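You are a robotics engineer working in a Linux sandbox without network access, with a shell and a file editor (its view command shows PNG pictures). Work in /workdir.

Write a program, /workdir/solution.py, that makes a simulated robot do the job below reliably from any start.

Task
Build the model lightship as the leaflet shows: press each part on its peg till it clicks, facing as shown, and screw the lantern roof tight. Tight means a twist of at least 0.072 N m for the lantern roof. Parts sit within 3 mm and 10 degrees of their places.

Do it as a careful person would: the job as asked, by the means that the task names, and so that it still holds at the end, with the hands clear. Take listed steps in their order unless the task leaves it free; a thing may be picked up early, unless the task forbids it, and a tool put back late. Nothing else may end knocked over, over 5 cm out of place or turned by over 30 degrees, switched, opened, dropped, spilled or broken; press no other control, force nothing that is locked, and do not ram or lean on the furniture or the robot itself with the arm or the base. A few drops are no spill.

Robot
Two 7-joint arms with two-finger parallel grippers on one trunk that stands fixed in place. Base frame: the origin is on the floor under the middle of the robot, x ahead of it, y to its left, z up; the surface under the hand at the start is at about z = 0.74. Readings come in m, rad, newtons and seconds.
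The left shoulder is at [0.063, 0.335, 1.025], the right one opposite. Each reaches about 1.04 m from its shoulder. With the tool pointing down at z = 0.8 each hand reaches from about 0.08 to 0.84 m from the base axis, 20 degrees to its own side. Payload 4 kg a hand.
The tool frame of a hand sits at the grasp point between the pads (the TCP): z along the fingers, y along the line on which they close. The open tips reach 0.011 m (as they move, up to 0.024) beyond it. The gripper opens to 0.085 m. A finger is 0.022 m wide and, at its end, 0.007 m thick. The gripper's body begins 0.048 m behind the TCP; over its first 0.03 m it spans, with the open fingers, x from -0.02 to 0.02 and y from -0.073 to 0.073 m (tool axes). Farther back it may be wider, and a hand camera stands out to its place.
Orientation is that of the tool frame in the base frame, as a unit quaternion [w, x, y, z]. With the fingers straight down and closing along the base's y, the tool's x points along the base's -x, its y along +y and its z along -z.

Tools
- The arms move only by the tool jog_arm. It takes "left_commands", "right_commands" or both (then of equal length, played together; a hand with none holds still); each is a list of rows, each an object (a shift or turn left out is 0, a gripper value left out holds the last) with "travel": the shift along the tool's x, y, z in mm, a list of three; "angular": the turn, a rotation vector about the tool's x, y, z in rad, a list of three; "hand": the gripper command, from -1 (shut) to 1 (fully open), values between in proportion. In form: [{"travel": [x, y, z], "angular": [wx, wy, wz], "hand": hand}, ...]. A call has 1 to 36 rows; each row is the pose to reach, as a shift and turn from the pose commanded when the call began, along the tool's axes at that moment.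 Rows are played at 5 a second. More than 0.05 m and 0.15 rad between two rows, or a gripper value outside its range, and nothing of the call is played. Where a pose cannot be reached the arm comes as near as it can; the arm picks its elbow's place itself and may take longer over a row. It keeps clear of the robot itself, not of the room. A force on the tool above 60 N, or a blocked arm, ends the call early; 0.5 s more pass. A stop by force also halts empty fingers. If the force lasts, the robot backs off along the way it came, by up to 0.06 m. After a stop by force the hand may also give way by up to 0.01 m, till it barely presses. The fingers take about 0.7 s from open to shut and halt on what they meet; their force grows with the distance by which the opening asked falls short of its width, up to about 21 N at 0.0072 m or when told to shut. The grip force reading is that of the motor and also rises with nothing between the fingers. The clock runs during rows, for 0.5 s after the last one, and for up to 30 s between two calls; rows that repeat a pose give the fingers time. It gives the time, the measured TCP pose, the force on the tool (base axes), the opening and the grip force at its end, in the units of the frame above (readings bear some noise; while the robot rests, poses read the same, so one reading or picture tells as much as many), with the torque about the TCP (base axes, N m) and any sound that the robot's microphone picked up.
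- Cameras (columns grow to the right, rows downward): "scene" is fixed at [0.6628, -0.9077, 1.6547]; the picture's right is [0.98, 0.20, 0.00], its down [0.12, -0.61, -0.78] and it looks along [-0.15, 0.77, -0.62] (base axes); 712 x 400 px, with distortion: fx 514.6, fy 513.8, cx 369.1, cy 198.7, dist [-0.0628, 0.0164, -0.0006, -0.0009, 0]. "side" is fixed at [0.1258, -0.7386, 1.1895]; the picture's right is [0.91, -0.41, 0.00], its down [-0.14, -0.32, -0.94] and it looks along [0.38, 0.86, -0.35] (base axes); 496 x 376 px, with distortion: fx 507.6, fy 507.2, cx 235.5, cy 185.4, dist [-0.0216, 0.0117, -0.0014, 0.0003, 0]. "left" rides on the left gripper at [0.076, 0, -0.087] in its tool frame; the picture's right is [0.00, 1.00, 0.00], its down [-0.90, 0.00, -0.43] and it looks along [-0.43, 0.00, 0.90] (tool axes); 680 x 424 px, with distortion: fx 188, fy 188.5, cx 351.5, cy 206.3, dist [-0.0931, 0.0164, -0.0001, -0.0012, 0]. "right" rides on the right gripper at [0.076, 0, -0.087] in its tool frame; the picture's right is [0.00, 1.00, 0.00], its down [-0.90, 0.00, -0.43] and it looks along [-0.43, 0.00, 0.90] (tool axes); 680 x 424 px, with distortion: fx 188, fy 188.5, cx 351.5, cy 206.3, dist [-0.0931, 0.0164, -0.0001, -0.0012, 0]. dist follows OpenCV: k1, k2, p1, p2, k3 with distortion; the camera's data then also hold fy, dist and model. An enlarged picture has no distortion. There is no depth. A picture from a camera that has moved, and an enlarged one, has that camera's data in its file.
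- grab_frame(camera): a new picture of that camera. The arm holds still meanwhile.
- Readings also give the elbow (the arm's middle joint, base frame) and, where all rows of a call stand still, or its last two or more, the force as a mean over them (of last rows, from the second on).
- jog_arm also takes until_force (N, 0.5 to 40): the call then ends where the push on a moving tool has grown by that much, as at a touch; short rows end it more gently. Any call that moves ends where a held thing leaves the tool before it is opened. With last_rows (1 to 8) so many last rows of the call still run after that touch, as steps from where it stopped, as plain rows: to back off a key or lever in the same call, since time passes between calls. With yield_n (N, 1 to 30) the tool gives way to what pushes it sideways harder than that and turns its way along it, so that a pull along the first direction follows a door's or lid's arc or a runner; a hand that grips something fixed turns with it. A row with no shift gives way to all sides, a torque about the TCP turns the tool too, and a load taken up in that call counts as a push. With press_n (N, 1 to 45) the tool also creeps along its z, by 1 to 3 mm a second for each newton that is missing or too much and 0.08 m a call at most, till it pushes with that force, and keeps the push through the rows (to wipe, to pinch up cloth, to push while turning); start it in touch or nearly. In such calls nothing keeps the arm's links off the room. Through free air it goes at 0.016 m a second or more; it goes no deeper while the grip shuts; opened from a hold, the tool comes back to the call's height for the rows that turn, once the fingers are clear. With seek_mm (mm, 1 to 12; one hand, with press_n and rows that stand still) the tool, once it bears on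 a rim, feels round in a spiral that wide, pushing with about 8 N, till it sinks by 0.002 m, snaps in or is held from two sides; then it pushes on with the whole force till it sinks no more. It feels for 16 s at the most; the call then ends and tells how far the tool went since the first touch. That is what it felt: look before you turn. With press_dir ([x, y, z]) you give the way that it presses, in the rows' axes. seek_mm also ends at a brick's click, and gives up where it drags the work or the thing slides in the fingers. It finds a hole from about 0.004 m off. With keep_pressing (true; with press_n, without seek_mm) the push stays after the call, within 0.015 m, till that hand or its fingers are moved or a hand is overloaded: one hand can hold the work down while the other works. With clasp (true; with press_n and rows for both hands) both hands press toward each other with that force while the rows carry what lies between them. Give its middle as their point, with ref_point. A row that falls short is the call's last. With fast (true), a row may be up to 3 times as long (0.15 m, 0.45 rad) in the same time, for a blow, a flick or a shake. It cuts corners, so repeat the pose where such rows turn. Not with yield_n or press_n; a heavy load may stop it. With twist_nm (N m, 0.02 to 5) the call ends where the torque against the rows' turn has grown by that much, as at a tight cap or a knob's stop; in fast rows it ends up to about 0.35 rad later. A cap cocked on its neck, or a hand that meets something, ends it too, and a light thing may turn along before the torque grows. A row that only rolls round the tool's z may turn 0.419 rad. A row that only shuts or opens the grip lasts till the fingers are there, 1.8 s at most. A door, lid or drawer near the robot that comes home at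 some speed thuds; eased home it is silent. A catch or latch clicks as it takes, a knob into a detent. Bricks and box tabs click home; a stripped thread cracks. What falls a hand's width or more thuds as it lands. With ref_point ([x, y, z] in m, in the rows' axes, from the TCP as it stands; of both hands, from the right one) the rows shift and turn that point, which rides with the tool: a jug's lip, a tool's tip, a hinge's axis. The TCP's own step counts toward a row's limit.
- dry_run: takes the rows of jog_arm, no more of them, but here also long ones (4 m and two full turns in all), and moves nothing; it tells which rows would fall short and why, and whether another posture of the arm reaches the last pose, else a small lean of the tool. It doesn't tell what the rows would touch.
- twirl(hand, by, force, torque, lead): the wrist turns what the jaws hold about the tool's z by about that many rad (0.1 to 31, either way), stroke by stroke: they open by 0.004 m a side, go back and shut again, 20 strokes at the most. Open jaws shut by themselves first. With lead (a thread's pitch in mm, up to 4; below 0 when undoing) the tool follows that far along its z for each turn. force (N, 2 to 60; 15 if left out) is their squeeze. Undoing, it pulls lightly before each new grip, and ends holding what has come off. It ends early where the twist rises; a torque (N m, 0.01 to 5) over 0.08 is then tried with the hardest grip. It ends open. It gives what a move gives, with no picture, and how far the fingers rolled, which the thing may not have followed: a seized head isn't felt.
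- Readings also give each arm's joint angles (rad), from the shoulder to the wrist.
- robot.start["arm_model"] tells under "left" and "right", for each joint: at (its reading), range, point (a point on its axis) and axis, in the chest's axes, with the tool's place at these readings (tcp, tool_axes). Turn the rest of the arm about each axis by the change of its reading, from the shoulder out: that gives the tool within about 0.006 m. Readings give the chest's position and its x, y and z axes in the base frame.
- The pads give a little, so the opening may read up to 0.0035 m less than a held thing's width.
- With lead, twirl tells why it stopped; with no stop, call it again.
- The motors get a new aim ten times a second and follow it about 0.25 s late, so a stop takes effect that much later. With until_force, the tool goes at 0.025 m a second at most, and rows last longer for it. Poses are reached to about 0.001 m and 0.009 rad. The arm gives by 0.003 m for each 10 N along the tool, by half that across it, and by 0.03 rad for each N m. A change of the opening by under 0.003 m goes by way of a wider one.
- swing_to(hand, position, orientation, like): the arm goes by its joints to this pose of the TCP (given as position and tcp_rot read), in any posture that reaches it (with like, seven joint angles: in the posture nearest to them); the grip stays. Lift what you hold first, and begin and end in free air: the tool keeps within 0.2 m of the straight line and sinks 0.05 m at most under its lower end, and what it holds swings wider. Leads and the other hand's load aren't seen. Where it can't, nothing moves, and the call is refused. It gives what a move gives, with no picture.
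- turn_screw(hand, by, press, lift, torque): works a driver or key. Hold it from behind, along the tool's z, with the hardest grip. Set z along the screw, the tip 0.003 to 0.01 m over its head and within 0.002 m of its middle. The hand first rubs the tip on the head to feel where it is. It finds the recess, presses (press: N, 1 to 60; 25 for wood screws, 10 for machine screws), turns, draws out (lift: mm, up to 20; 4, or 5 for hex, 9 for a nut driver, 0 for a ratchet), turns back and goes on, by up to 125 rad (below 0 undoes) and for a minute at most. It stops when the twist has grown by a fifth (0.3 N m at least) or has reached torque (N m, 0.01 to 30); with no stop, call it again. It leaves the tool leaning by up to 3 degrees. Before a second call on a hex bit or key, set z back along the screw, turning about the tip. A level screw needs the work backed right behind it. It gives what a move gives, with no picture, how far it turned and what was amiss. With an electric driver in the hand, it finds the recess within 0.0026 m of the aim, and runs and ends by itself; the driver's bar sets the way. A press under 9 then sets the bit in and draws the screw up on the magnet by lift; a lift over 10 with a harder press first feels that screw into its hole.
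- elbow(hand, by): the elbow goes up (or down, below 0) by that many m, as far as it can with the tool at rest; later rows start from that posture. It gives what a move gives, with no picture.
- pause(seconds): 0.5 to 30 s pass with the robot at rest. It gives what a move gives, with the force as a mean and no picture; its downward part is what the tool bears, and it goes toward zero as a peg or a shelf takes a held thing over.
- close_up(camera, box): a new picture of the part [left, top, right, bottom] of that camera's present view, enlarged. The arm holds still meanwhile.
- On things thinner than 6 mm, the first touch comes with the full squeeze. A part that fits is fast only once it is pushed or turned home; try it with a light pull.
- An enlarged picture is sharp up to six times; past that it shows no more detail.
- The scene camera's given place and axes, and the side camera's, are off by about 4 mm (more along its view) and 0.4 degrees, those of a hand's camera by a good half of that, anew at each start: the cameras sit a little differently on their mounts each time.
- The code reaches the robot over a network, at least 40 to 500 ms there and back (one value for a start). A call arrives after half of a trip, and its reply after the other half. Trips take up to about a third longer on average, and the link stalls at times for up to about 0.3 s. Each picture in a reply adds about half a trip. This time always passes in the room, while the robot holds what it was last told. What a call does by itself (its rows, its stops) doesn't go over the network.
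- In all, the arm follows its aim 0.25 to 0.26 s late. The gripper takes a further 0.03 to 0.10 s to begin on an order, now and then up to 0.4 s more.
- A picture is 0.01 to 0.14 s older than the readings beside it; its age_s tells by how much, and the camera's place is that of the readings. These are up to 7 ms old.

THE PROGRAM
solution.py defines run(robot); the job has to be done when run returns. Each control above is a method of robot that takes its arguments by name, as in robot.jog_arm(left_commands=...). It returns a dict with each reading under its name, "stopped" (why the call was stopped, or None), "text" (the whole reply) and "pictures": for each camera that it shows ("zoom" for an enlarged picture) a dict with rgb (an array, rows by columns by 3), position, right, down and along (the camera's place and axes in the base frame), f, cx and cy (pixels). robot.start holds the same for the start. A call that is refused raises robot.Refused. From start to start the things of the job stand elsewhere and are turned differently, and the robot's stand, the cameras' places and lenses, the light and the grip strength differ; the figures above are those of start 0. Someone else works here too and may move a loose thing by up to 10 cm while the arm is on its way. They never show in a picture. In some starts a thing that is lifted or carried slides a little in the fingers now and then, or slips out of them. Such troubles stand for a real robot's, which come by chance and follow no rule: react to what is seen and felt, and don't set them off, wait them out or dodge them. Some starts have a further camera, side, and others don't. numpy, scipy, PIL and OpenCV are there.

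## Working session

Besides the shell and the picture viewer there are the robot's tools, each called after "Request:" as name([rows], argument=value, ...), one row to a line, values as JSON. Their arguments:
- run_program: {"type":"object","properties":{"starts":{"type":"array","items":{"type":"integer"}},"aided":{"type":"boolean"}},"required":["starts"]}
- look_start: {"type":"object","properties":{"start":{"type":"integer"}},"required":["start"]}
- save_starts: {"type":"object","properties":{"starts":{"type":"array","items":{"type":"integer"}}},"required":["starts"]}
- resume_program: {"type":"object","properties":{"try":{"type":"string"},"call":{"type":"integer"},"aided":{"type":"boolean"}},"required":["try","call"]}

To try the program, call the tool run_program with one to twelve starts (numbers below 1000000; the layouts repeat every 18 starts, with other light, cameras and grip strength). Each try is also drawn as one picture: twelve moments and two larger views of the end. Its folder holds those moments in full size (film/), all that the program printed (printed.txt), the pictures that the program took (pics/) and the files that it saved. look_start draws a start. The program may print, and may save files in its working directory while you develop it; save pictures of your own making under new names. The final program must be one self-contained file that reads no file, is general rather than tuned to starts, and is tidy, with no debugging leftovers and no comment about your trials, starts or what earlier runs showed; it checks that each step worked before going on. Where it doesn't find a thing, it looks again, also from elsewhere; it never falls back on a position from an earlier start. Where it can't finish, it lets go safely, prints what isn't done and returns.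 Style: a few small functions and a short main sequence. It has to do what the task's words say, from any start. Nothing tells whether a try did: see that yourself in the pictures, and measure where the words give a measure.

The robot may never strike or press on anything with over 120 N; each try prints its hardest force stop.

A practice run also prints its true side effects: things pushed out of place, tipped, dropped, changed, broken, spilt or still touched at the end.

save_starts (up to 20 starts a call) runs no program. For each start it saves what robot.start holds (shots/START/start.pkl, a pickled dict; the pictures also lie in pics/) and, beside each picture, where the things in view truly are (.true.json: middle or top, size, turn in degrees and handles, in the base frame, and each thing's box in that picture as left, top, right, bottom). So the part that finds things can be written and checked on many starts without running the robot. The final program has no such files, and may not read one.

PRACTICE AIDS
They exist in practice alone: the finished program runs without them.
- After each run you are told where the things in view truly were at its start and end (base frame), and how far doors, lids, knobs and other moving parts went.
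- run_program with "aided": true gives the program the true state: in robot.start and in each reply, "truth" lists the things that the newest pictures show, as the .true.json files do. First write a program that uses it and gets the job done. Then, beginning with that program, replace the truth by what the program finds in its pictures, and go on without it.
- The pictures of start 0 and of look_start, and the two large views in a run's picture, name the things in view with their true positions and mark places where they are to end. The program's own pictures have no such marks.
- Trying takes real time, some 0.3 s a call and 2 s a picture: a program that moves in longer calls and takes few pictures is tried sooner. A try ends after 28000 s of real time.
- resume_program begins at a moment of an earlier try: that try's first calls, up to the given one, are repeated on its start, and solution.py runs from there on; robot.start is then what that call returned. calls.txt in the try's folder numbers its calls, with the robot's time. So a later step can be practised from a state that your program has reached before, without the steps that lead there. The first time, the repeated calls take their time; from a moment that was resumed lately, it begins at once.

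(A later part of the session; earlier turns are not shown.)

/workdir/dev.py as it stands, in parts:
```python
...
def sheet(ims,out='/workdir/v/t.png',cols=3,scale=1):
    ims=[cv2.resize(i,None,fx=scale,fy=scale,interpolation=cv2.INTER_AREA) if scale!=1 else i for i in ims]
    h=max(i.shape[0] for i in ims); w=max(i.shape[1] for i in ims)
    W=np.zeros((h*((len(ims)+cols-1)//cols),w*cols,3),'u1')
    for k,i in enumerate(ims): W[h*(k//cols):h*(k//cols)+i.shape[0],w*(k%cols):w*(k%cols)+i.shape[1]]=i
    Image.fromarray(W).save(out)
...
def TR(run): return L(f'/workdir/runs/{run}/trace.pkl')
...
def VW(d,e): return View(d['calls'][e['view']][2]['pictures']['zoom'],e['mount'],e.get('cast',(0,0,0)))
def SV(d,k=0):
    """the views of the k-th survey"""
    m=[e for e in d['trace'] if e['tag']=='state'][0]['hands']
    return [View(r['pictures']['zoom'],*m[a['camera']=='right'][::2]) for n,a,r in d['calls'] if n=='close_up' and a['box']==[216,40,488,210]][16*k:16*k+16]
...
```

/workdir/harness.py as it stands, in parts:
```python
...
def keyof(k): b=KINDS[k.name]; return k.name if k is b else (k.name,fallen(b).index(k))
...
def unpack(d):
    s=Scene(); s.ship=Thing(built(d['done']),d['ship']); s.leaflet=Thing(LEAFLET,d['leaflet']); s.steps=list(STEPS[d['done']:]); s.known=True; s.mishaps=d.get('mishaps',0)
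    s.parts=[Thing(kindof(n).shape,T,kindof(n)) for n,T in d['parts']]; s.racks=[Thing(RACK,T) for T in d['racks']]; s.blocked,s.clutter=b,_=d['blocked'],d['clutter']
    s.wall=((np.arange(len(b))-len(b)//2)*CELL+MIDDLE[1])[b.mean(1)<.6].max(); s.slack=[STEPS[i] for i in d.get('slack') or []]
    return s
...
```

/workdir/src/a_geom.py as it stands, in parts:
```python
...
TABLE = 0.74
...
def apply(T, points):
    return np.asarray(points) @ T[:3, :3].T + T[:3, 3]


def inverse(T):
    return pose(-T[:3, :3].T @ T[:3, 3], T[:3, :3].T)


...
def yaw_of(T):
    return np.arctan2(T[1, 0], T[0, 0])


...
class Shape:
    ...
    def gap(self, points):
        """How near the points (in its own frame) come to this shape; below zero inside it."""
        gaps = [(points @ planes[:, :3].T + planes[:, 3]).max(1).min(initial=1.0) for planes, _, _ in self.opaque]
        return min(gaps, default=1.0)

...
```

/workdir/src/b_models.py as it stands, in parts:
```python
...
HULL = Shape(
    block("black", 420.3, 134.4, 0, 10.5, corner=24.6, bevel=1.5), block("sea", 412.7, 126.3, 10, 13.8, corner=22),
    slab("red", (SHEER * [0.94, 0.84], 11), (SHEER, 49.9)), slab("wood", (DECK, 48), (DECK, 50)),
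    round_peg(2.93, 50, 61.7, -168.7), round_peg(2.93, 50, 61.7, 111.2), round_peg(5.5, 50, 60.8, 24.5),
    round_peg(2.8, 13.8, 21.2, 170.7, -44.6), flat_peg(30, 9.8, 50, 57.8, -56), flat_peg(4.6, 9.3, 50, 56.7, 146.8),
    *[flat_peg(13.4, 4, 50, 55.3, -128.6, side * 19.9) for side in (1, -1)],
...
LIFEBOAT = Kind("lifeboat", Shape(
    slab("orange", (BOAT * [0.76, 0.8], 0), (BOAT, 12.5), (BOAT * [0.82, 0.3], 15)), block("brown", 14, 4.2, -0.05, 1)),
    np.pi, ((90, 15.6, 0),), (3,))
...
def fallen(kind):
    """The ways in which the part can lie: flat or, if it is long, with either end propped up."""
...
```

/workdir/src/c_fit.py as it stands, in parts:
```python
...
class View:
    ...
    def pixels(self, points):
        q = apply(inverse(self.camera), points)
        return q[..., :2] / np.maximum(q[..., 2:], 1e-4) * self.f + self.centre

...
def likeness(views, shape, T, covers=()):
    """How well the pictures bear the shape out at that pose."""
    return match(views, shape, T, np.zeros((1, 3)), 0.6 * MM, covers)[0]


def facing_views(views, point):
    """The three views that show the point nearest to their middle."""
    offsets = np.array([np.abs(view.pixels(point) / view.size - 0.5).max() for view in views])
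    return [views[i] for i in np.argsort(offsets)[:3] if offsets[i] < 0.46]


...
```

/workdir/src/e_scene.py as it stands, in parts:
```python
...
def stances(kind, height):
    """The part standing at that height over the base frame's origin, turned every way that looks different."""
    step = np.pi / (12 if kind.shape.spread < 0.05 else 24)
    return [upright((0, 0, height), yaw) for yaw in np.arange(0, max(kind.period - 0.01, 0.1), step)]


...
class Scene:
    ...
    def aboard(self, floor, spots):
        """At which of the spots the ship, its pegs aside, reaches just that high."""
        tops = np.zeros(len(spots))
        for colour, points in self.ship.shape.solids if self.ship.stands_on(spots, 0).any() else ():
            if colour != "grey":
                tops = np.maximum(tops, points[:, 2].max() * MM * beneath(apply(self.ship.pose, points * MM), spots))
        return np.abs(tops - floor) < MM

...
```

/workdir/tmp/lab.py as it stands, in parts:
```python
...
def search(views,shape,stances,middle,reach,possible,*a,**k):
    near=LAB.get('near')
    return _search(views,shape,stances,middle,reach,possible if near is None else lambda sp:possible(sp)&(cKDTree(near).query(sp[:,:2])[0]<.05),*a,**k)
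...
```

Request:
run_program(starts=[3,6,8,11,13,15], aided=true)

```text
start 3: the program ran to its end; ended at 402 s after 212 calls; force stops 0; side effects: none; picture: runs/040_start3/film.png
truly, at the start (base frame, m): lightship hull middle [0.685, 0.033, 0.771], turned -91.0 degrees; railed gallery middle [0.47, -0.008, 0.746], turned 67.0 degrees; beacon lens middle [0.584, -0.122, 0.749], turned -41.0 degrees; lantern sleeve middle [0.432, -0.092, 0.753], turned 161.0 degrees; deckhouse middle [0.55, 0.118, 0.755], turned -86.0 degrees; windlass middle [0.653, 0.272, 0.75], turned 4.0 degrees; lifeboat middle [0.471, 0.411, 0.747], turned -33.0 degrees; lifeboat middle [0.633, 0.327, 0.747], turned 43.0 degrees; ventilator middle [0.456, 0.355, 0.757], turned -64.0 degrees; ventilator middle [0.577, -0.061, 0.757], turned 45.0 degrees; wheelhouse middle [0.579, 0.014, 0.751], turned 12.0 degrees; ship funnel middle [0.561, 0.237, 0.761], turned 75.0 degrees; fog horn middle [0.698, 0.363, 0.757], turned -78.0 degrees; light tower middle [0.552, 0.323, 0.793], turned 100.0 degrees; lantern roof middle [0.49, -0.213, 0.752], turned 137.0 degrees; mast middle [0.643, -0.24, 0.8], turned -90.0 degrees
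truly, at the end (base frame, m): lightship hull middle [0.685, 0.033, 0.771], turned -91.0 degrees; railed gallery middle [0.47, -0.008, 0.746], turned 67.0 degrees; beacon lens middle [0.584, -0.122, 0.749], turned -41.0 degrees; lantern sleeve middle [0.432, -0.092, 0.753], turned 161.0 degrees; deckhouse middle [0.55, 0.118, 0.755], turned -86.0 degrees; windlass middle [0.653, 0.272, 0.75], turned 4.0 degrees; lifeboat middle [0.666, 0.161, 0.798], turned -90.0 degrees; lifeboat middle [0.706, 0.16, 0.798], turned -90.0 degrees; ventilator middle [0.456, 0.355, 0.757], turned -64.0 degrees; ventilator middle [0.577, -0.061, 0.757], turned 45.0 degrees; wheelhouse middle [0.563, 0.013, 0.751], turned 1.0 degrees; ship funnel middle [0.561, 0.237, 0.761], turned 75.0 degrees; fog horn middle [0.698, 0.363, 0.757], turned -78.0 degrees; light tower middle [0.552, 0.323, 0.793], turned 100.0 degrees; lantern roof middle [0.49, -0.213, 0.752], turned 137.0 degrees; mast middle [0.643, -0.24, 0.8], turned -90.0 degrees
55 open [15.0] vs true [1.0 -1.1 -0.5] -0.3
   load d [-0.3 0.0 -0.0] [0.0 0.0 -6.9] like 0.54 open [15.0] vs true [0.3 -1.4 -0.2] 0.0
   ship d [-0.8 -0.4] like 0.62 peg [-0.2 0.0 -0.0] sup 0.42
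   above (0, 0) [-0.2 -0.5 7.4] F [-0.7, -0.1, 0.6]  
   push 6 [0.8 0.4 0.8] F [-1.6, -1.2, 2.6] free 
   push 10 [1.2 0.1 -0.0] F [-0.3, -1.3, 0.8]  snap
   after like 0.77 dz [-1.3] 0.89 vs true [0.1 -0.4 -0.5] -0.5
the lifeboat has clicked home
== 1 lifeboat call 134 t 234.4 real 623 left RELAY cost 19.1 tilt 0.0 w [45.5 59.5] head 4.8 -40.0 at [600.7 15.7]
   pre 7.2(way 0) 6.3(way 0) 3.8(way 2) 3.3 d [-2.1 -0.4] -0.1 vs true [-1.7 0.3 0.7] 90.7 TILT 85
   grip [41.3] off [-0.1 -0.1 -0.1] F [-0.9, -0.7, -0.1]
   load d [0.4 1.3 0.0] [-0.0 -0.0 -31.5] like 0.54 open [41.3] vs true [-1.4 -0.4 -0.3] 89.9 TILT 85
   down None [-0.1 -0.6 0.1] F [-1.1, -0.5, 0.3]  snap
== 1 lifeboat call 154 t 292.9 real 716 right RELAY cost 7.3 tilt 16.0 w [44.8 58.8] head -60.0 -15.0 at [469.5 79.6]
   pre 8.9(way 0) 7.8(way 0) 4.8(way 2) 4.1(way 1) d [1.0 0.6] -0.6 vs true [-0.7 1.5 0.7] 90.4 TILT 85
   grip [44.8] off [-0.7 0.3 -0.5] F [-0.1, 0.3, -0.9]
   load d [-0.6 0.7 0.0] [0.0 -0.0 42.6] like 0.63 open [44.8] vs true [-0.4 1.3 -0.3] 92.8 TILT 85
   ! 169 elbow  {'right hand out of reach, approached as far as the arm can': 'row 1'}
   down None [-0.7 -0.1 3.1] F [0.3, 0.0, 1.1]  
== 1 lifeboat call 176 t 339.3 real 794 left final cost 1.2 tilt 0.0 w [15.6 29.6] head -15.0 -90.5 at [463.0 81.8]
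   pre 10.0 5.6(way 0) 5.6(way 2) 2.9(way 1) d [-2.9 2.0] -88.5 vs true [0.1 -0.2 0.5] -0.5
== 1 lifeboat call 185 t 354.9 real 821 left final cost 1.5 tilt 0.0 w [15.6 29.6] head -103.5 -90.5 at [460.1 83.8]
   pre 8.4 5.3(way 1) 3.9(way 2) 3.3(way 0) d [-0.8 -0.1] 0.1 vs true [-0.7 -0.2 0.5] -0.3
   grip [14.6] off [-0.5 0.5 -0.8] F [-0.7, -0.1, 0.7]
   load d [0.3 0.6 -0.0] [-0.0 -0.2 -2.4] like 0.86 open [14.6] vs true [-0.2 -0.6 -0.5] -0.5
   load d [0.0 0.0 -0.0] [-0.0 -0.2 3.1] like 0.76 open [14.6] vs true [0.2 -1.3 -0.4] -0.2
   ship d [0.1 -0.3] like 0.69 peg [-0.2 -0.0 -0.0] sup 0.31
   above (0, 0) [-0.2 -0.6 6.9] F [-0.6, 0.1, 0.2]  
   push 6 [0.5 0.1 1.0] F [-2.3, -1.7, 1.4] free 
   push 10 [0.7 -0.0 -0.0] F [-0.7, -1.1, 0.5]  snap
   after like 0.86 dz [-1.1] 0.91 vs true [0.0 -0.2 -0.5] -0.4
the lifeboat has clicked home
halted
calls 212 t 402.3 real 907 cpu 129 {'jog_arm': 484, 'close_up': 95, 'pause': 30, 'twirl': 0, 'swing_to': 70, 'elbow': 4} max elbow y 0.3711

start 6: the program ran to its end; ended at 543 s after 255 calls; force stops 0; side effects: none; picture: runs/040_start6/film.png
truly, at the start (base frame, m): lightship hull middle [0.681, 0.028, 0.771], turned -87.0 degrees; railed gallery middle [0.548, -0.04, 0.746], turned 175.0 degrees; beacon lens middle [0.587, -0.258, 0.749], turned 109.0 degrees; lantern sleeve middle [0.428, -0.075, 0.753], turned -102.0 degrees; deckhouse middle [0.523, 0.055, 0.755], turned -97.0 degrees; windlass middle [0.905, 0.32, 0.75], turned 8.0 degrees; lifeboat middle [0.555, 0.247, 0.747], turned -103.0 degrees; lifeboat middle [0.493, 0.408, 0.747], turned 76.0 degrees; ventilator middle [0.437, 0.003, 0.757], turned -46.0 degrees; ventilator middle [0.727, 0.284, 0.757], turned -59.0 degrees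; wheelhouse middle [0.705, 0.394, 0.751], turned 10.0 degrees; ship funnel middle [0.535, 0.158, 0.761], turned -138.0 degrees; fog horn middle [0.654, 0.333, 0.757], turned -9.0 degrees; light tower middle [0.446, 0.248, 0.793], turned -143.0 degrees; lantern roof middle [0.512, -0.172, 0.752], turned -80.0 degrees; mast middle [0.643, -0.24, 0.8], turned -90.0 degrees
truly, at the end (base frame, m): lightship hull middle [0.681, 0.028, 0.771], turned -87.0 degrees; railed gallery middle [0.548, -0.04, 0.746], turned 175.0 degrees; beacon lens middle [0.587, -0.258, 0.749], turned 109.0 degrees; lantern sleeve middle [0.428, -0.075, 0.753], turned -102.0 degrees; deckhouse middle [0.597, -0.015, 0.762], turned -89.0 degrees; windlass middle [0.688, -0.12, 0.8], turned -87.0 degrees; lifeboat middle [0.555, 0.247, 0.747], turned -103.0 degrees; lifeboat middle [0.493, 0.408, 0.747], turned 76.0 degrees; ventilator middle [0.437, 0.003, 0.757], turned -46.0 degrees; ventilator middle [0.727, 0.284, 0.757], turned -59.0 degrees; wheelhouse middle [0.705, 0.394, 0.751], turned 10.0 degrees; ship funnel middle [0.535, 0.158, 0.761], turned -138.0 degrees; fog horn middle [0.654, 0.333, 0.757], turned -9.0 degrees; light tower middle [0.446, 0.248, 0.793], turned -143.0 degrees; lantern roof middle [0.512, -0.172, 0.752], turned -80.0 degrees; mast middle [0.643, -0.24, 0.8], turned -90.0 degrees
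ue [0.5 -0.5 0.1] -0.6
   grip [16.2] off [-0.4 -0.8 -0.9] F [0.0, -0.7, -0.1]
   load d [0.3 -0.8 0.0] [-0.0 -0.0 6.6] like 0.35 open [16.2] vs true [-0.3 -0.2 0.1] -0.2
   load d [0.0 -0.1 0.0] [0.0 0.1 -2.3] like 0.56 open [16.2] vs true [0.3 -0.7 -0.4] -0.5
   ship d [-0.6 1.2] like 0.49 peg [0.3 -1.5 -0.0] sup 0.35
   above (0, 0) [0.9 -0.4 7.6] F [0.6, 0.6, -0.4]  
   push 6 [-0.4 -0.3 2.3] F [0.2, 0.5, -0.4] free 
   push 10 [-0.2 -0.3 0.4] F [0.2, 0.3, 0.4]  snap
   after like 0.40 dz [0.5] 0.40 vs true [0.5 -0.5 0.0] -0.3
the windlass has clicked home
== 1 deckhouse call 141 t 286.3 real 690 left final cost 1.4 tilt 0.0 w [40.0 54.0] head -96.7 -87.3 at [523.5 54.0]
   pre 10.8 d [-0.6 0.5] -0.1 vs true [-0.1 -0.5 -0.1] 0.1
   grip [40.0] off [-0.6 -0.2 0.2] F [-0.1, 0.6, 0.5]
   load d [0.3 0.8 0.0] [-0.0 0.4 -0.4] like 0.34 open [40.0] vs true [0.6 -0.8 -0.1] 0.1
PLANT [629.7 7.6 740.0] -56.5 0.0
the deckhouse slipped out of the fingers
   located 0.60
   TRUE [('[597.0 -15.0 762.0]', 23)]
   finds 0.18 ('deckhouse', 7) [594.5 -13.6 740.0] 0.17 deckhouse [594.5 -16.6 740.0] 0.10 ('deckhouse', 1) [600.2 -15.4 740.0] 0.10 ('deckhouse', 7) [594.4 15.3 740.0]
   stranger ('deckhouse', 7) [594.5 -13.6 740.0] then 0.06 now 0.23
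   finds 0.33 lantern sleeve [427.9 -75.3 740.0] 0.20 ('lantern sleeve', 0) [428.4 -75.6 740.0] 0.11 lantern sleeve [433.4 -71.7 740.0]
   scene ship [681.8 26.5] -87.2 wall 0.478 missing [] fallen [(('deckhouse', 7), '[594.5 -13.6 740.0]')] t 388.2 real 929
== 1 deckhouse call 203 t 388.2 real 1004 right RELAY cost 22.1 tilt 40.0 w [40.0 47.0] head -90.2 -60.0 at [594.5 -13.6]
   pre 3.8(way 1) 3.5 3.3(way 0) 3.1(way 7) d [5.6 -2.4] -87.5 vs true [2.7 -1.2 -3.6] 91.3 TILT 23
no deckhouse is in sight and in reach
   located 0.61
   TRUE [('[597.0 -15.0 762.0]', 23)]
   finds 0.18 deckhouse [596.0 -16.7 740.0] 0.16 ('deckhouse', 7) [594.3 -15.3 740.0] 0.10 ('deckhouse', 7) [593.6 15.1 740.0] 0.10 deckhouse [597.9 -60.2 740.0]
   stranger deckhouse [596.0 -16.7 740.0] then 0.08 now 0.21
   scene ship [681.7 26.5] -87.2 wall 0.478 missing [] fallen [] t 501.5 real 1249
== 1 deckhouse call 249 t 501.5 real 1332 left RELAY cost 36.0 tilt 0.0 w [65.0 71.0] head -15.5 -45.0 at [596.0 -16.7]
   pre 5.4 4.3(way 7) 3.3(way 0) 2.9(way 1) d [-6.9 0.8] 1.2 vs true [-7.9 -0.9 -7.2] -0.4 TILT 23
halted
calls 255 t 542.2 real 1395 cpu 366 {'jog_arm': 637, 'close_up': 176, 'pause': 21, 'twirl': 0, 'swing_to': 55, 'elbow': 0} max elbow y 0.3867

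start 8: the program ran to its end; ended at 403 s after 185 calls; force stops 0; side effects: none; picture: runs/040_start8/film.png
truly, at the start (base frame, m): lightship hull middle [0.543, 0.003, 0.771], turned -93.0 degrees; railed gallery middle [0.692, -0.282, 0.746], turned 2.0 degrees; beacon lens middle [0.43, -0.092, 0.749], turned 4.0 degrees; lantern sleeve middle [0.289, -0.117, 0.753], turned -51.0 degrees; deckhouse middle [0.383, 0.128, 0.755], turned 68.0 degrees; windlass middle [0.459, 0.245, 0.75], turned -135.0 degrees; lifeboat middle [0.599, 0.254, 0.747], turned 48.0 degrees; lifeboat middle [0.416, 0.359, 0.747], turned 11.0 degrees; ventilator middle [0.347, -0.04, 0.757], turned 113.0 degrees; ventilator middle [0.435, 0.201, 0.757], turned 83.0 degrees; wheelhouse middle [0.432, -0.027, 0.751], turned -170.0 degrees; ship funnel middle [0.364, 0.048, 0.761], turned -39.0 degrees; fog horn middle [0.613, 0.314, 0.757], turned 26.0 degrees; light tower middle [0.329, 0.221, 0.793], turned -100.0 degrees; lantern roof middle [0.308, 0.148, 0.752], turned 146.0 degrees; mast middle [0.493, -0.24, 0.8], turned -90.0 degrees
truly, at the end (base frame, m): lightship hull middle [0.543, 0.003, 0.771], turned -93.0 degrees; railed gallery middle [0.692, -0.282, 0.746], turned 2.0 degrees; beacon lens middle [0.43, -0.092, 0.749], turned 4.0 degrees; lantern sleeve middle [0.289, -0.117, 0.753], turned -51.0 degrees; deckhouse middle [0.383, 0.128, 0.755], turned 68.0 degrees; windlass middle [0.459, 0.245, 0.75], turned -135.0 degrees; lifeboat middle [0.599, 0.254, 0.747], turned 48.0 degrees; lifeboat middle [0.416, 0.359, 0.747], turned 11.0 degrees; ventilator middle [0.559, -0.071, 0.807], turned -93.0 degrees; ventilator middle [0.519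, -0.068, 0.807], turned -95.0 degrees; wheelhouse middle [0.432, -0.027, 0.751], turned -170.0 degrees; ship funnel middle [0.364, 0.048, 0.761], turned -39.0 degrees; fog horn middle [0.613, 0.314, 0.757], turned 26.0 degrees; light tower middle [0.329, 0.221, 0.793], turned -100.0 degrees; lantern roof middle [0.308, 0.148, 0.752], turned 146.0 degrees; mast middle [0.493, -0.24, 0.8], turned -90.0 degrees
1 ventilator [497.0 36.6 790.0]
   stranger ventilator [495.0 46.4 753.8] then 0.01 now 0.25
   finds 0.30 lantern sleeve [290.5 -116.6 740.0] 0.17 ('lantern sleeve', 0) [289.1 -121.1 740.0] 0.12 ('lantern sleeve', 0) [286.9 -136.9 740.0]
   scene ship [543.5 2.7] -92.7 wall 0.478 missing [] fallen [('ventilator', '[495.0 46.4 753.8]')] t 176.9 real 514
== 0 ventilator call 102 t 176.9 real 673 left final cost 2.1 tilt 0.0 w [13.6 27.6] head -6.7 177.3 at [434.3 201.1]
   pre 5.9 1.9(way 4) 1.9(way 1) 1.6(way 0) d [0.2 0.5] -0.9 vs true [-0.4 0.9 -0.2] -0.5
   grip [13.1] off [-0.6 0.3 -0.1] F [-0.7, 1.0, 0.7]
   load d [-0.0 0.9 -0.0] [0.1 0.1 -5.8] like 0.54 open [13.1] vs true [-0.3 0.8 -0.2] -0.9
   ! 116 elbow  {'left hand out of reach, approached as far as the arm can': 'row 1'}
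   load d [0.1 0.1 -0.0] [0.0 -0.1 43.1] like 0.46 open [13.1] vs true [1.6 -0.9 0.0] 2.0
   ship d [0.8 -1.2] like 0.51 peg [-0.2 -0.3 -0.0] sup 0.19
   above (0, 0) [0.3 -0.3 8.9] F [-0.3, -0.1, 0.1]  
   push 6 [0.1 0.3 2.4] F [-0.4, -0.2, 0.6] free 
   push 10 [0.4 0.1 0.4] F [0.7, 0.0, 0.0]  snap
   after like 0.59 dz [0.9] 0.63 vs true [1.9 -1.3 -0.2] 1.8
the ventilator has clicked home
== 1 ventilator call 130 t 259.1 real 940 right RELAY cost 31.2 tilt 0.0 w [19.0 25.0] head 171.9 45.0 at [495.0 46.4]
   pre 4.7 2.2(way 3) 1.9(way 0) 1.8(way 4) d [1.4 -0.5] 1.5 vs true [2.1 -0.2 -0.4] 0.5
   grip [15.1] off [0.5 0.6 0.7] F [-0.2, 0.6, 1.2]
   load d [-0.4 0.5 -0.0] [0.1 -0.0 -18.3] like 0.38 open [15.1] vs true [2.5 0.3 -0.4] -0.6
   down None [0.2 -0.5 0.2] F [0.4, -0.8, -0.3]  
== 1 ventilator call 159 t 351.0 real 1078 right final cost 1.2 tilt 0.0 w [13.6 27.6] head 150.0 -3.2 at [341.0 -39.5]
   pre 5.7 2.3(way 4) 2.1(way 0) 1.7(way 2) d [0.6 0.8] 0.9 vs true [1.7 -0.5 -0.2] -0.1
   grip [13.4] off [-0.2 -0.8 0.8] F [-0.1, -0.5, 0.8]
   load d [-0.3 -1.0 -0.0] [-0.0 0.0 94.6] like 0.35 open [13.4] vs true [1.5 0.3 -0.2] 5.3
   load d [0.0 0.0 -0.0] [-0.0 -0.1 -98.1] like 0.38 open [13.4] vs true [-0.2 0.7 -0.4] 0.2
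   ship d [-1.2 0.8] like 0.53 peg [-0.3 0.3 0.0] sup 0.29
   above (0, 0) [1.0 0.5 9.4] F [-0.2, -0.2, 0.2]  
   push 6 [-0.6 0.1 1.9] F [0.9, 0.3, -0.2] free 
   push 10 [-0.5 0.6 -0.2] F [0.9, -0.2, -0.3]  snap
   after like 0.42 dz [1.0] 0.51 vs true [1.4 0.1 -0.2] -0.1
the ventilator has clicked home
halted
calls 185 t 403.0 real 1190 cpu 306 {'jog_arm': 510, 'close_up': 113, 'pause': 29, 'twirl': 0, 'swing_to': 42, 'elbow': 5} max elbow y 0.3657

start 11: the program ran to its end; ended at 360 s after 174 calls; force stops 0; side effects: none; picture: runs/040_start11/film.png
truly, at the start (base frame, m): lightship hull middle [0.499, 0.021, 0.771], turned -92.0 degrees; railed gallery middle [0.343, 0.203, 0.746], turned 93.0 degrees; beacon lens middle [0.258, -0.258, 0.749], turned -127.0 degrees; lantern sleeve middle [0.379, -0.321, 0.753], turned -105.0 degrees; deckhouse middle [0.322, 0.36, 0.755], turned 140.0 degrees; windlass middle [0.487, 0.351, 0.75], turned -123.0 degrees; lifeboat middle [0.288, -0.129, 0.747], turned 78.0 degrees; lifeboat middle [0.266, -0.028, 0.747], turned -126.0 degrees; ventilator middle [0.331, -0.197, 0.757], turned 160.0 degrees; ventilator middle [0.554, 0.282, 0.757], turned -13.0 degrees; wheelhouse middle [0.327, 0.003, 0.751], turned -35.0 degrees; ship funnel middle [0.391, 0.036, 0.761], turned 162.0 degrees; fog horn middle [0.556, 0.353, 0.757], turned -62.0 degrees; light tower middle [0.337, -0.087, 0.793], turned -110.0 degrees; lantern roof middle [0.288, -0.205, 0.752], turned -75.0 degrees; mast middle [0.443, -0.24, 0.8], turned -90.0 degrees
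truly, at the end (base frame, m): lightship hull middle [0.499, 0.021, 0.771], turned -92.0 degrees; railed gallery middle [0.343, 0.203, 0.746], turned 93.0 degrees; beacon lens middle [0.258, -0.258, 0.749], turned -127.0 degrees; lantern sleeve middle [0.379, -0.321, 0.753], turned -105.0 degrees; deckhouse middle [0.322, 0.36, 0.755], turned 140.0 degrees; windlass middle [0.487, 0.351, 0.75], turned -123.0 degrees; lifeboat middle [0.288, -0.129, 0.747], turned 78.0 degrees; lifeboat middle [0.266, -0.028, 0.747], turned -126.0 degrees; ventilator middle [0.516, -0.052, 0.807], turned -91.0 degrees; ventilator middle [0.476, -0.051, 0.807], turned -93.0 degrees; wheelhouse middle [0.327, 0.003, 0.751], turned -35.0 degrees; ship funnel middle [0.391, 0.036, 0.761], turned 162.0 degrees; fog horn middle [0.556, 0.353, 0.757], turned -62.0 degrees; light tower middle [0.337, -0.087, 0.793], turned -110.0 degrees; lantern roof middle [0.288, -0.205, 0.752], turned -75.0 degrees; mast middle [0.443, -0.24, 0.8], turned -90.0 degrees
0 771.0]', 0)]
   finds 0.51 ventilator [330.6 -196.9 740.0] 0.26 ventilator [447.2 -31.0 753.8] 0.18 ventilator [330.0 -191.9 740.0] 0.12 ventilator [497.8 -4.8 790.0]
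   stranger ventilator [447.2 -31.0 753.8] then 0.00 now 0.38
   finds 0.13 lantern sleeve [377.8 -322.3 740.0] 0.09 ('lantern sleeve', 0) [376.3 -318.6 740.0]
   scene ship [498.6 20.4] -92.3 wall 0.478 missing [] fallen [('ventilator', '[447.2 -31.0 753.8]')] t 166.6 real 474
== 0 ventilator call 103 t 166.6 real 643 right final cost 5.8 tilt 0.0 w [13.6 20.6] head -108.7 -2.3 at [330.6 -196.9]
   pre 6.1 2.9 2.6(way 0) 2.0(way 4) d [-0.6 0.6] -0.8 vs true [-1.2 0.7 -0.2] 0.5
   grip [13.4] off [-0.1 0.3 0.1] F [0.0, 0.2, 0.7]
   load d [0.2 0.3 -0.0] [0.1 -0.1 -47.5] like 0.52 open [13.4] vs true [-1.0 0.5 -0.2] -2.2
   load d [0.1 0.1 -0.0] [-0.0 -0.0 27.8] like 0.47 open [13.4] vs true [-1.3 -0.1 -0.2] -0.7
   ship d [-0.9 -0.7] like 0.54 peg [-0.3 0.8 -0.0] sup 0.32
   above (0, 0) [0.0 0.5 9.5] F [0.0, 0.2, 0.3]  
   push 6 [-0.3 -0.5 2.3] F [-1.2, 0.0, -0.9] free 
   push 10 [-0.3 -0.4 -0.3] F [0.4, -0.1, 0.8]  snap
   after like 0.29 dz [0.9] 0.42 vs true [-0.9 -1.2 -0.2] -1.2
the ventilator has clicked home
== 1 ventilator call 128 t 241.9 real 904 right RELAY cost 31.5 tilt 0.0 w [19.9 25.9] head 2.3 60.0 at [447.2 -31.0]
   pre 3.9 2.5(way 3) 2.4(way 4) 2.2(way 0) d [-1.1 -0.0] 0.7 vs true [-1.2 -0.1 -0.4] 0.1
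   grip [16.1] off [0.1 0.4 0.5] F [0.2, 0.0, -0.2]
   load d [-0.4 0.5 0.0] [-0.0 -0.1 -17.1] like 0.02 open [16.1] vs true [-1.6 0.3 -0.4] 0.1 TILT 3
   down None [-0.2 0.4 0.1] F [0.8, 0.3, 1.0]  snap
== 1 ventilator call 147 t 308.8 real 1006 left final cost 1.0 tilt 0.0 w [13.6 27.6] head -0.0 -2.2 at [259.5 69.3]
   pre 5.3 1.9(way 4) 1.8(way 0) d [2.1 1.1] 0.2 vs true [-0.4 0.0 -0.2] 0.2
   grip [13.3] off [0.1 0.3 0.2] F [-0.2, -0.1, 0.0]
   load d [-0.1 0.2 0.0] [-0.1 -0.0 -75.0] like 0.24 open [13.3] vs true [-0.6 0.3 -0.2] -4.1
   load d [0.1 -0.0 0.0] [-0.1 -0.1 82.5] like 0.31 open [13.3] vs true [-0.4 -0.6 0.4] 0.5
   ship d [0.4 0.1] like 0.56 peg [0.1 0.8 -0.0] sup 0.27
   above (0, 0) [0.2 0.1 8.8] F [-0.5, 0.6, -0.3]  
   push 6 [-0.3 -0.2 2.7] F [0.7, 0.5, 0.7] free 
   push 10 [0.2 -0.1 0.5] F [0.2, 0.1, 0.9]  snap
   after like 0.41 dz [0.1] 0.41 vs true [-0.6 -0.0 -0.2] 0.8
the ventilator has clicked home
halted
calls 174 t 359.5 real 1103 cpu 285 {'jog_arm': 454, 'close_up': 109, 'pause': 28, 'twirl': 0, 'swing_to': 39, 'elbow': 0} max elbow y 0.348

start 13: the program ran to its end; ended at 546 s after 320 calls; force stops 0; side effects: none; picture: runs/040_start13/film.png
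truly, at the start (base frame, m): lightship hull middle [0.587, 0.098, 0.771], turned -92.0 degrees; railed gallery middle [0.374, -0.031, 0.746], turned -161.0 degrees; beacon lens middle [0.375, 0.219, 0.749], turned -116.0 degrees; lantern sleeve middle [0.364, -0.196, 0.753], turned 10.0 degrees; deckhouse middle [0.453, 0.191, 0.755], turned -101.0 degrees; windlass middle [0.691, 0.243, 0.75], turned 41.0 degrees; lifeboat middle [0.432, 0.335, 0.747], turned -45.0 degrees; lifeboat middle [0.607, 0.446, 0.747], turned -167.0 degrees; ventilator middle [0.36, 0.175, 0.757], turned -7.0 degrees; ventilator middle [0.632, 0.381, 0.757], turned -151.0 degrees; wheelhouse middle [0.54, 0.358, 0.751], turned -36.0 degrees; ship funnel middle [0.407, 0.273, 0.761], turned 26.0 degrees; fog horn middle [0.513, 0.473, 0.757], turned 63.0 degrees; light tower middle [0.442, -0.091, 0.793], turned 174.0 degrees; lantern roof middle [0.445, 0.099, 0.752], turned -56.0 degrees; mast middle [0.543, -0.19, 0.8], turned -90.0 degrees
truly, at the end (base frame, m): lightship hull middle [0.587, 0.098, 0.771], turned -92.0 degrees; railed gallery middle [0.374, -0.031, 0.746], turned -161.0 degrees; beacon lens middle [0.375, 0.219, 0.749], turned -116.0 degrees; lantern sleeve middle [0.364, -0.196, 0.753], turned 10.0 degrees; deckhouse middle [0.453, 0.191, 0.755], turned -101.0 degrees; windlass middle [0.691, 0.243, 0.75], turned 41.0 degrees; lifeboat middle [0.612, 0.225, 0.798], turned -93.0 degrees; lifeboat middle [0.541, -0.057, 0.761], turned 20.0 degrees; ventilator middle [0.36, 0.175, 0.757], turned -7.0 degrees; ventilator middle [0.632, 0.381, 0.757], turned -151.0 degrees; wheelhouse middle [0.54, 0.358, 0.751], turned -36.0 degrees; ship funnel middle [0.407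, 0.273, 0.761], turned 26.0 degrees; fog horn middle [0.513, 0.473, 0.757], turned 63.0 degrees; light tower middle [0.442, -0.091, 0.793], turned 174.0 degrees; lantern roof middle [0.445, 0.099, 0.752], turned -56.0 degrees; mast middle [0.543, -0.19, 0.8], turned -90.0 degrees
(way 3) d [-2.4 -0.9] -1.8 vs true [-2.3 -0.8 0.3] -5.0 TILT 146
   grip [14.7] off [0.4 0.3 1.1] F [1.2, -0.2, 2.5]
   load d [-3.4 -0.7 -0.0] [0.0 0.0 -24.4] like 0.01 open [14.7] vs true [-2.2 -2.8 0.3] -34.4 TILT 179
the lifeboat slipped out of the fingers
   located 0.64
   TRUE [('[541.0 -57.0 761.0]', 180), ('[612.0 225.0 798.0]', 0)]
   finds 0.35 fog horn [514.1 474.6 740.0] 0.13 ('fog horn', 2) [514.6 480.9 740.0] 0.12 ('fog horn', 5) [513.6 480.4 740.0] 0.10 ('fog horn', 6) [511.4 480.4 740.0]
   finds 0.25 lantern sleeve [364.5 -196.5 740.0] 0.16 ('lantern sleeve', 0) [358.8 -198.4 740.0] 0.09 ('lantern sleeve', 0) [364.3 -219.1 740.0]
   scene ship [586.8 97.4] -92.1 wall 0.526 missing ['lifeboat'] fallen [] t 351.6 real 855
no lifeboat is in sight and in reach
   located 0.65
   TRUE [('[541.0 -57.0 761.0]', 180), ('[612.0 225.0 798.0]', 0)]
   finds 0.34 fog horn [514.2 474.6 740.0] 0.12 ('fog horn', 5) [513.8 480.3 740.0] 0.11 ('fog horn', 2) [513.9 482.6 740.0] 0.09 ('fog horn', 6) [512.6 479.9 740.0]
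   finds 0.20 lantern sleeve [364.6 -196.2 740.0] 0.14 ('lantern sleeve', 0) [359.0 -198.5 740.0] 0.10 ('lantern sleeve', 0) [332.8 -152.9 740.0] 0.08 ('lantern sleeve', 0) [332.9 -187.5 740.0]
   scene ship [586.9 97.4] -92.1 wall 0.526 missing ['lifeboat'] fallen [] t 415.5 real 994
no lifeboat is in sight and in reach
   located 0.63
   TRUE [('[541.0 -57.0 761.0]', 180), ('[612.0 225.0 798.0]', 0)]
   finds 0.28 lantern sleeve [362.5 -197.5 740.0] 0.17 ('lantern sleeve', 0) [359.0 -197.2 740.0] 0.07 ('lantern sleeve', 0) [358.9 -176.7 740.0] 0.07 ('lantern sleeve', 0) [358.4 -220.0 740.0]
   scene ship [586.9 97.4] -92.2 wall 0.526 missing ['lifeboat'] fallen [] t 480.3 real 1128
no lifeboat is in sight and in reach
   located 0.65
   TRUE [('[541.0 -57.0 761.0]', 180), ('[612.0 225.0 798.0]', 0)]
   finds 0.35 fog horn [514.4 474.5 740.0] 0.11 ('fog horn', 2) [515.0 481.2 740.0] 0.11 ('fog horn', 5) [513.9 480.7 740.0] 0.10 ('fog horn', 6) [511.9 480.2 740.0]
   finds 0.23 lantern sleeve [364.5 -196.1 740.0] 0.15 ('lantern sleeve', 0) [358.9 -197.9 740.0] 0.08 ('lantern sleeve', 0) [358.9 -210.6 740.0] 0.07 ('lantern sleeve', 0) [332.7 -153.5 740.0]
   scene ship [587.0 97.4] -92.1 wall 0.526 missing ['lifeboat'] fallen [] t 545.6 real 1293
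no lifeboat is in sight and in reach
LOST lifeboat
halted
calls 320 t 545.6 real 1293 cpu 261 {'jog_arm': 647, 'close_up': 205, 'pause': 22, 'twirl': 0, 'swing_to': 59, 'elbow': 0} max elbow y 0.3854

start 15: the program ran to its end; ended at 567 s after 283 calls; force stops 0; side effects: none; picture: runs/040_start15/film.png
truly, at the start (base frame, m): lightship hull middle [0.557, 0.115, 0.771], turned -91.0 degrees; railed gallery middle [0.393, -0.108, 0.746], turned -84.0 degrees; beacon lens middle [0.373, 0.183, 0.749], turned -117.0 degrees; lantern sleeve middle [0.321, -0.094, 0.753], turned 51.0 degrees; deckhouse middle [0.705, 0.419, 0.755], turned 116.0 degrees; windlass middle [0.338, 0.349, 0.75], turned 66.0 degrees; lifeboat middle [0.409, 0.246, 0.747], turned 67.0 degrees; lifeboat middle [0.601, 0.419, 0.747], turned -150.0 degrees; ventilator middle [0.459, 0.044, 0.757], turned -178.0 degrees; ventilator middle [0.452, 0.002, 0.757], turned -23.0 degrees; wheelhouse middle [0.301, 0.155, 0.751], turned 146.0 degrees; ship funnel middle [0.439, 0.194, 0.761], turned -177.0 degrees; fog horn middle [0.453, 0.348, 0.757], turned -35.0 degrees; light tower middle [0.358, 0.419, 0.793], turned -108.0 degrees; lantern roof middle [0.399, -0.044, 0.752], turned -81.0 degrees; mast middle [0.493, -0.19, 0.8], turned -90.0 degrees
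truly, at the end (base frame, m): lightship hull middle [0.557, 0.115, 0.771], turned -91.0 degrees; railed gallery middle [0.393, -0.108, 0.746], turned -84.0 degrees; beacon lens middle [0.373, 0.183, 0.749], turned -117.0 degrees; lantern sleeve middle [0.321, -0.094, 0.753], turned 51.0 degrees; deckhouse middle [0.558, 0.17, 0.805], turned -91.0 degrees; windlass middle [0.394, 0.082, 0.75], turned 60.0 degrees; lifeboat middle [0.409, 0.246, 0.747], turned 67.0 degrees; lifeboat middle [0.601, 0.419, 0.747], turned -150.0 degrees; ventilator middle [0.462, 0.011, 0.747], turned 160.0 degrees; ventilator middle [0.412, -0.026, 0.747], turned 166.0 degrees; wheelhouse middle [0.301, 0.155, 0.751], turned 146.0 degrees; ship funnel middle [0.439, 0.194, 0.761], turned -177.0 degrees; fog horn middle [0.453, 0.348, 0.757], turned -35.0 degrees; light tower middle [0.358, 0.419, 0.793], turned -108.0 degrees; lantern roof middle [0.397, -0.046, 0.752], turned -77.0 degrees; mast middle [0.493, -0.19, 0.8], turned -90.0 degrees
4 0.1 9.2] F [0.4, -0.4, -0.7]  
   push 6 [0.4 0.4 7.9] F [0.2, -0.8, 0.7]  
   above (0, 0) [0.3 -0.9 9.4] F [-0.6, -0.2, -1.4]  
   push 6 [-0.1 0.2 7.9] F [0.0, 0.2, 0.4]  
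   above (0.7, 0) [0.1 -0.3 9.5] F [0.0, 0.4, -0.7]  
   push 6 [1.0 -0.7 7.9] F [0.2, 0.6, -0.1]  
   above (-0.7, 0) [-1.1 0.7 9.4] F [-0.6, -1.0, -0.4]  
   push 6 [-1.7 -0.4 3.1] F [1.6, -2.2, -0.7] free 
   push 10 [-1.6 -0.7 -0.3] F [0.4, -0.7, -0.5]  snap
   after like 0.65 dz [1.5] 0.73 vs true [-0.4 0.8 -0.2] 0.4
the deckhouse has clicked home
== 1 windlass call 200 t 407.4 real 1017 left final cost 4.9 tilt 16.0 w [16.0 30.0] head -24.1 179.4 at [339.0 348.9]
   pre 6.3 1.9(way 1) d [-0.6 -0.6] 0.0 vs true [0.4 -0.7 0.0] -0.0
   grip [16.1] off [0.2 0.1 0.3] F [0.3, -0.3, 0.0]
   load d [-0.7 0.2 -0.0] [0.0 -0.1 -0.6] like 0.41 open [16.1] vs true [0.9 -0.2 0.0] -0.1
PLANT [508.5 116.7 740.0] 60.0 0.0
the windlass slipped out of the fingers
   located 0.57
   finds 0.42 ('ventilator', 1) [413.2 -25.0 740.0] 0.41 ('ventilator', 0) [462.3 10.8 740.0] 0.41 ('ventilator', 0) [412.5 -25.8 740.0] 0.40 ('ventilator', 1) [463.4 11.9 740.0]
   stranger ('ventilator', 1) [413.2 -25.0 740.0] then 0.00 now 0.52
   stranger ('ventilator', 0) [462.3 10.8 740.0] then 0.01 now 0.52
   TRUE [('[350.0 66.0 748.0]', 90)]
   finds 0.35 ('windlass', 0) [352.6 68.0 740.0] 0.29 windlass [353.1 69.1 740.0] 0.16 ('windlass', 1) [351.1 70.0 740.0] 0.09 ('windlass', 1) [349.7 71.1 740.0]
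   stranger ('windlass', 0) [352.6 68.0 740.0] then 0.00 now 0.44
   finds 0.26 lantern sleeve [322.9 -94.1 740.0] 0.12 ('lantern sleeve', 0) [323.4 -92.9 740.0]
   scene ship [558.3 114.8] -90.5 wall 0.526 missing [] fallen [(('ventilator', 1), '[413.2 -25.0 740.0]'), (('ventilator', 0), '[462.3 10.8 740.0]'), (('windlass', 0), '[352.6 68.0 740.0]')] t 489.4 real 1229
== 1 windlass call 259 t 489.4 real 1232 left RELAY cost 7.6 tilt 16.0 w [24.0 38.0] head -121.1 60.0 at [352.6 68.0]
   pre 7.0(way 0) 6.3(way 0) 3.4 1.9(way 0) d [-1.4 -2.0] 0.5 vs true [0.1 -1.9 -0.0] 0.4 TILT 90
   grip [24.1] off [0.3 -0.4 -0.3] F [-0.2, 0.6, 0.4]
   load d [0.0 -0.5 -0.0] [0.0 -0.1 7.2] like 0.45 open [24.1] vs true [-0.3 -1.6 -0.0] 146.8 TILT 90
   ! 275 elbow  {'left hand out of reach, approached as far as the arm can': 'row 1'}
   down None [0.4 0.8 1.4] F [-0.4, 0.2, 0.7]  snap
halted
calls 283 t 566.4 real 1360 cpu 245 {'jog_arm': 743, 'close_up': 125, 'pause': 36, 'twirl': 0, 'swing_to': 47, 'elbow': 8} max elbow y 0.3561
```

```bash
cd /workdir; export OMP_NUM_THREADS=1 OPENBLAS_NUM_THREADS=1; sed -n '/PLANT/,/missing \[.lifeboat/p' runs/040_start13/printed.txt | grep -v "sleeve\|horn\|located\|above\|push\|load d.*like 0.[4-9]" | cut -c1-210; cat > tmp/x12.py <<'EOF'
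exec(open('dev.py').read())
d=TR('040_start13'); ims=[]
for e in d['trace']:
    if e['tag'] in('pre','load') and e['call']>130: ims.append(VW(d,e).rgb)
V=SV(d,3); P=np.array([.541,-.057,.761])
for v in facing_views(V,P):
    x,y=v.pixels(P).astype(int); x=np.clip(x,85,595); y=np.clip(y,53,371); ims.append(cv2.resize(v.rgb[y-53:y+53,x-85:x+85],(680,424),interpolation=cv2.INTER_CUBIC))
sheet(ims[-6:],scale=.7)
sc=unpack([e for e in d['trace'] if e['tag']=='scene'][3]['scene']); sc.ship.shape=HULL; sc.parts=[]
print(sc.aboard(.0138,np.array([P])), sc.ship.shape.gap(apply(inverse(sc.ship.pose),[P])))
for w in [LIFEBOAT,*fallen(LIFEBOAT)]:
    r=search(V,w.shape,stances(w,TABLE+.0138),P*[1,1,0],(0,0),lambda s:np.linalg.norm((s-P)[:,:2],axis=1)<.02,most=1); print(keyof(w),round(w.lean,2),[(round(s,2),T[:3,3],np.degrees(yaw_of(T)).round(),round(likeness(facing_views(V,P),w.shape,T),2)) for s,T in r])
EOF
python tmp/x12.py
```

```text
PLANT [533.3 -38.3 740.0] 39.8 0.0
the lifeboat slipped out of the fingers
   TRUE [('[544.0 -57.0 761.0]', 146), ('[432.0 335.0 747.0]', 0)]
   finds 0.77 lifeboat [432.4 335.1 740.0] 0.41 ('lifeboat', 0) [431.1 337.1 740.0] 0.38 ('lifeboat', 1) [430.7 336.8 740.0] 0.37 ('lifeboat', 2) [430.9 336.9 740.0]
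   stranger lifeboat [544.1 -56.9 753.8] then 0.00 now 0.33
   finds 0.35 windlass [691.1 243.5 740.0] 0.18 ('windlass', 0) [693.8 245.7 740.0] 0.12 ('windlass', 1) [693.8 240.7 740.0] 0.10 ('windlass', 1) [697.9 242.4 740.0]
   scene ship [587.2 97.1] -91.9 wall 0.526 missing [] fallen [('lifeboat', '[544.1 -56.9 753.8]')] t 153.8 real 397
== 0 lifeboat call 102 t 153.8 real 407 left final cost 0.9 tilt 0.0 w [15.6 29.6] head -45.3 -91.9 at [432.4 335.1]
   pre 8.7 4.9(way 1) 4.0(way 2) 3.5(way 0) d [-0.1 -0.3] 0.2 vs true [0.3 -0.2 0.5] -0.1
   grip [14.7] off [0.0 -0.0 -0.2] F [0.0, 0.1, -0.8]
the lifeboat has slid in the fingers
   down None [-0.3 -0.4 -1.2] F [-0.3, -0.7, 1.0]  
== 0 lifeboat call 132 t 232.6 real 565 left final cost 0.5 tilt 0.0 w [15.6 29.6] head -45.0 -91.9 at [369.6 59.9]
   pre 8.6 5.3(way 1) 4.1(way 2) 3.4(way 0) d [0.7 -0.3] -0.2 vs true [0.2 -0.4 0.5] -0.2
   grip [14.8] off [-0.5 -0.7 0.8] F [0.2, 0.4, 0.5]
   ship d [-0.2 -0.5] like 0.58 peg [-0.2 0.0 -0.0] sup 0.30
   after like 0.83 dz [-1.2] 0.90 vs true [-0.4 -0.7 -0.5] 1.0
the lifeboat has clicked home
== 1 lifeboat call 155 t 278.0 real 660 right RELAY cost 22.8 tilt 8.0 w [28.8 42.8] head 23.7 65.0 at [544.1 -56.9]
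   pre 2.0 1.9(way 3) d [-2.4 -0.9] -1.8 vs true [-2.3 -0.8 0.3] -5.0 TILT 146
   grip [14.7] off [0.4 0.3 1.1] F [1.2, -0.2, 2.5]
   load d [-3.4 -0.7 -0.0] [0.0 0.0 -24.4] like 0.01 open [14.7] vs true [-2.2 -2.8 0.3] -34.4 TILT 179
the lifeboat slipped out of the fingers
   TRUE [('[541.0 -57.0 761.0]', 180), ('[612.0 225.0 798.0]', 0)]
   scene ship [586.8 97.4] -92.1 wall 0.526 missing ['lifeboat'] fallen [] t 351.6 real 855
[ True] 0.0072242231560672235
lifeboat 0.0 []
('lifeboat', 0) 1.16 []
('lifeboat', 1) 1.2 []
('lifeboat', 2) 1.2 []
('lifeboat', 3) 0.41 []
```

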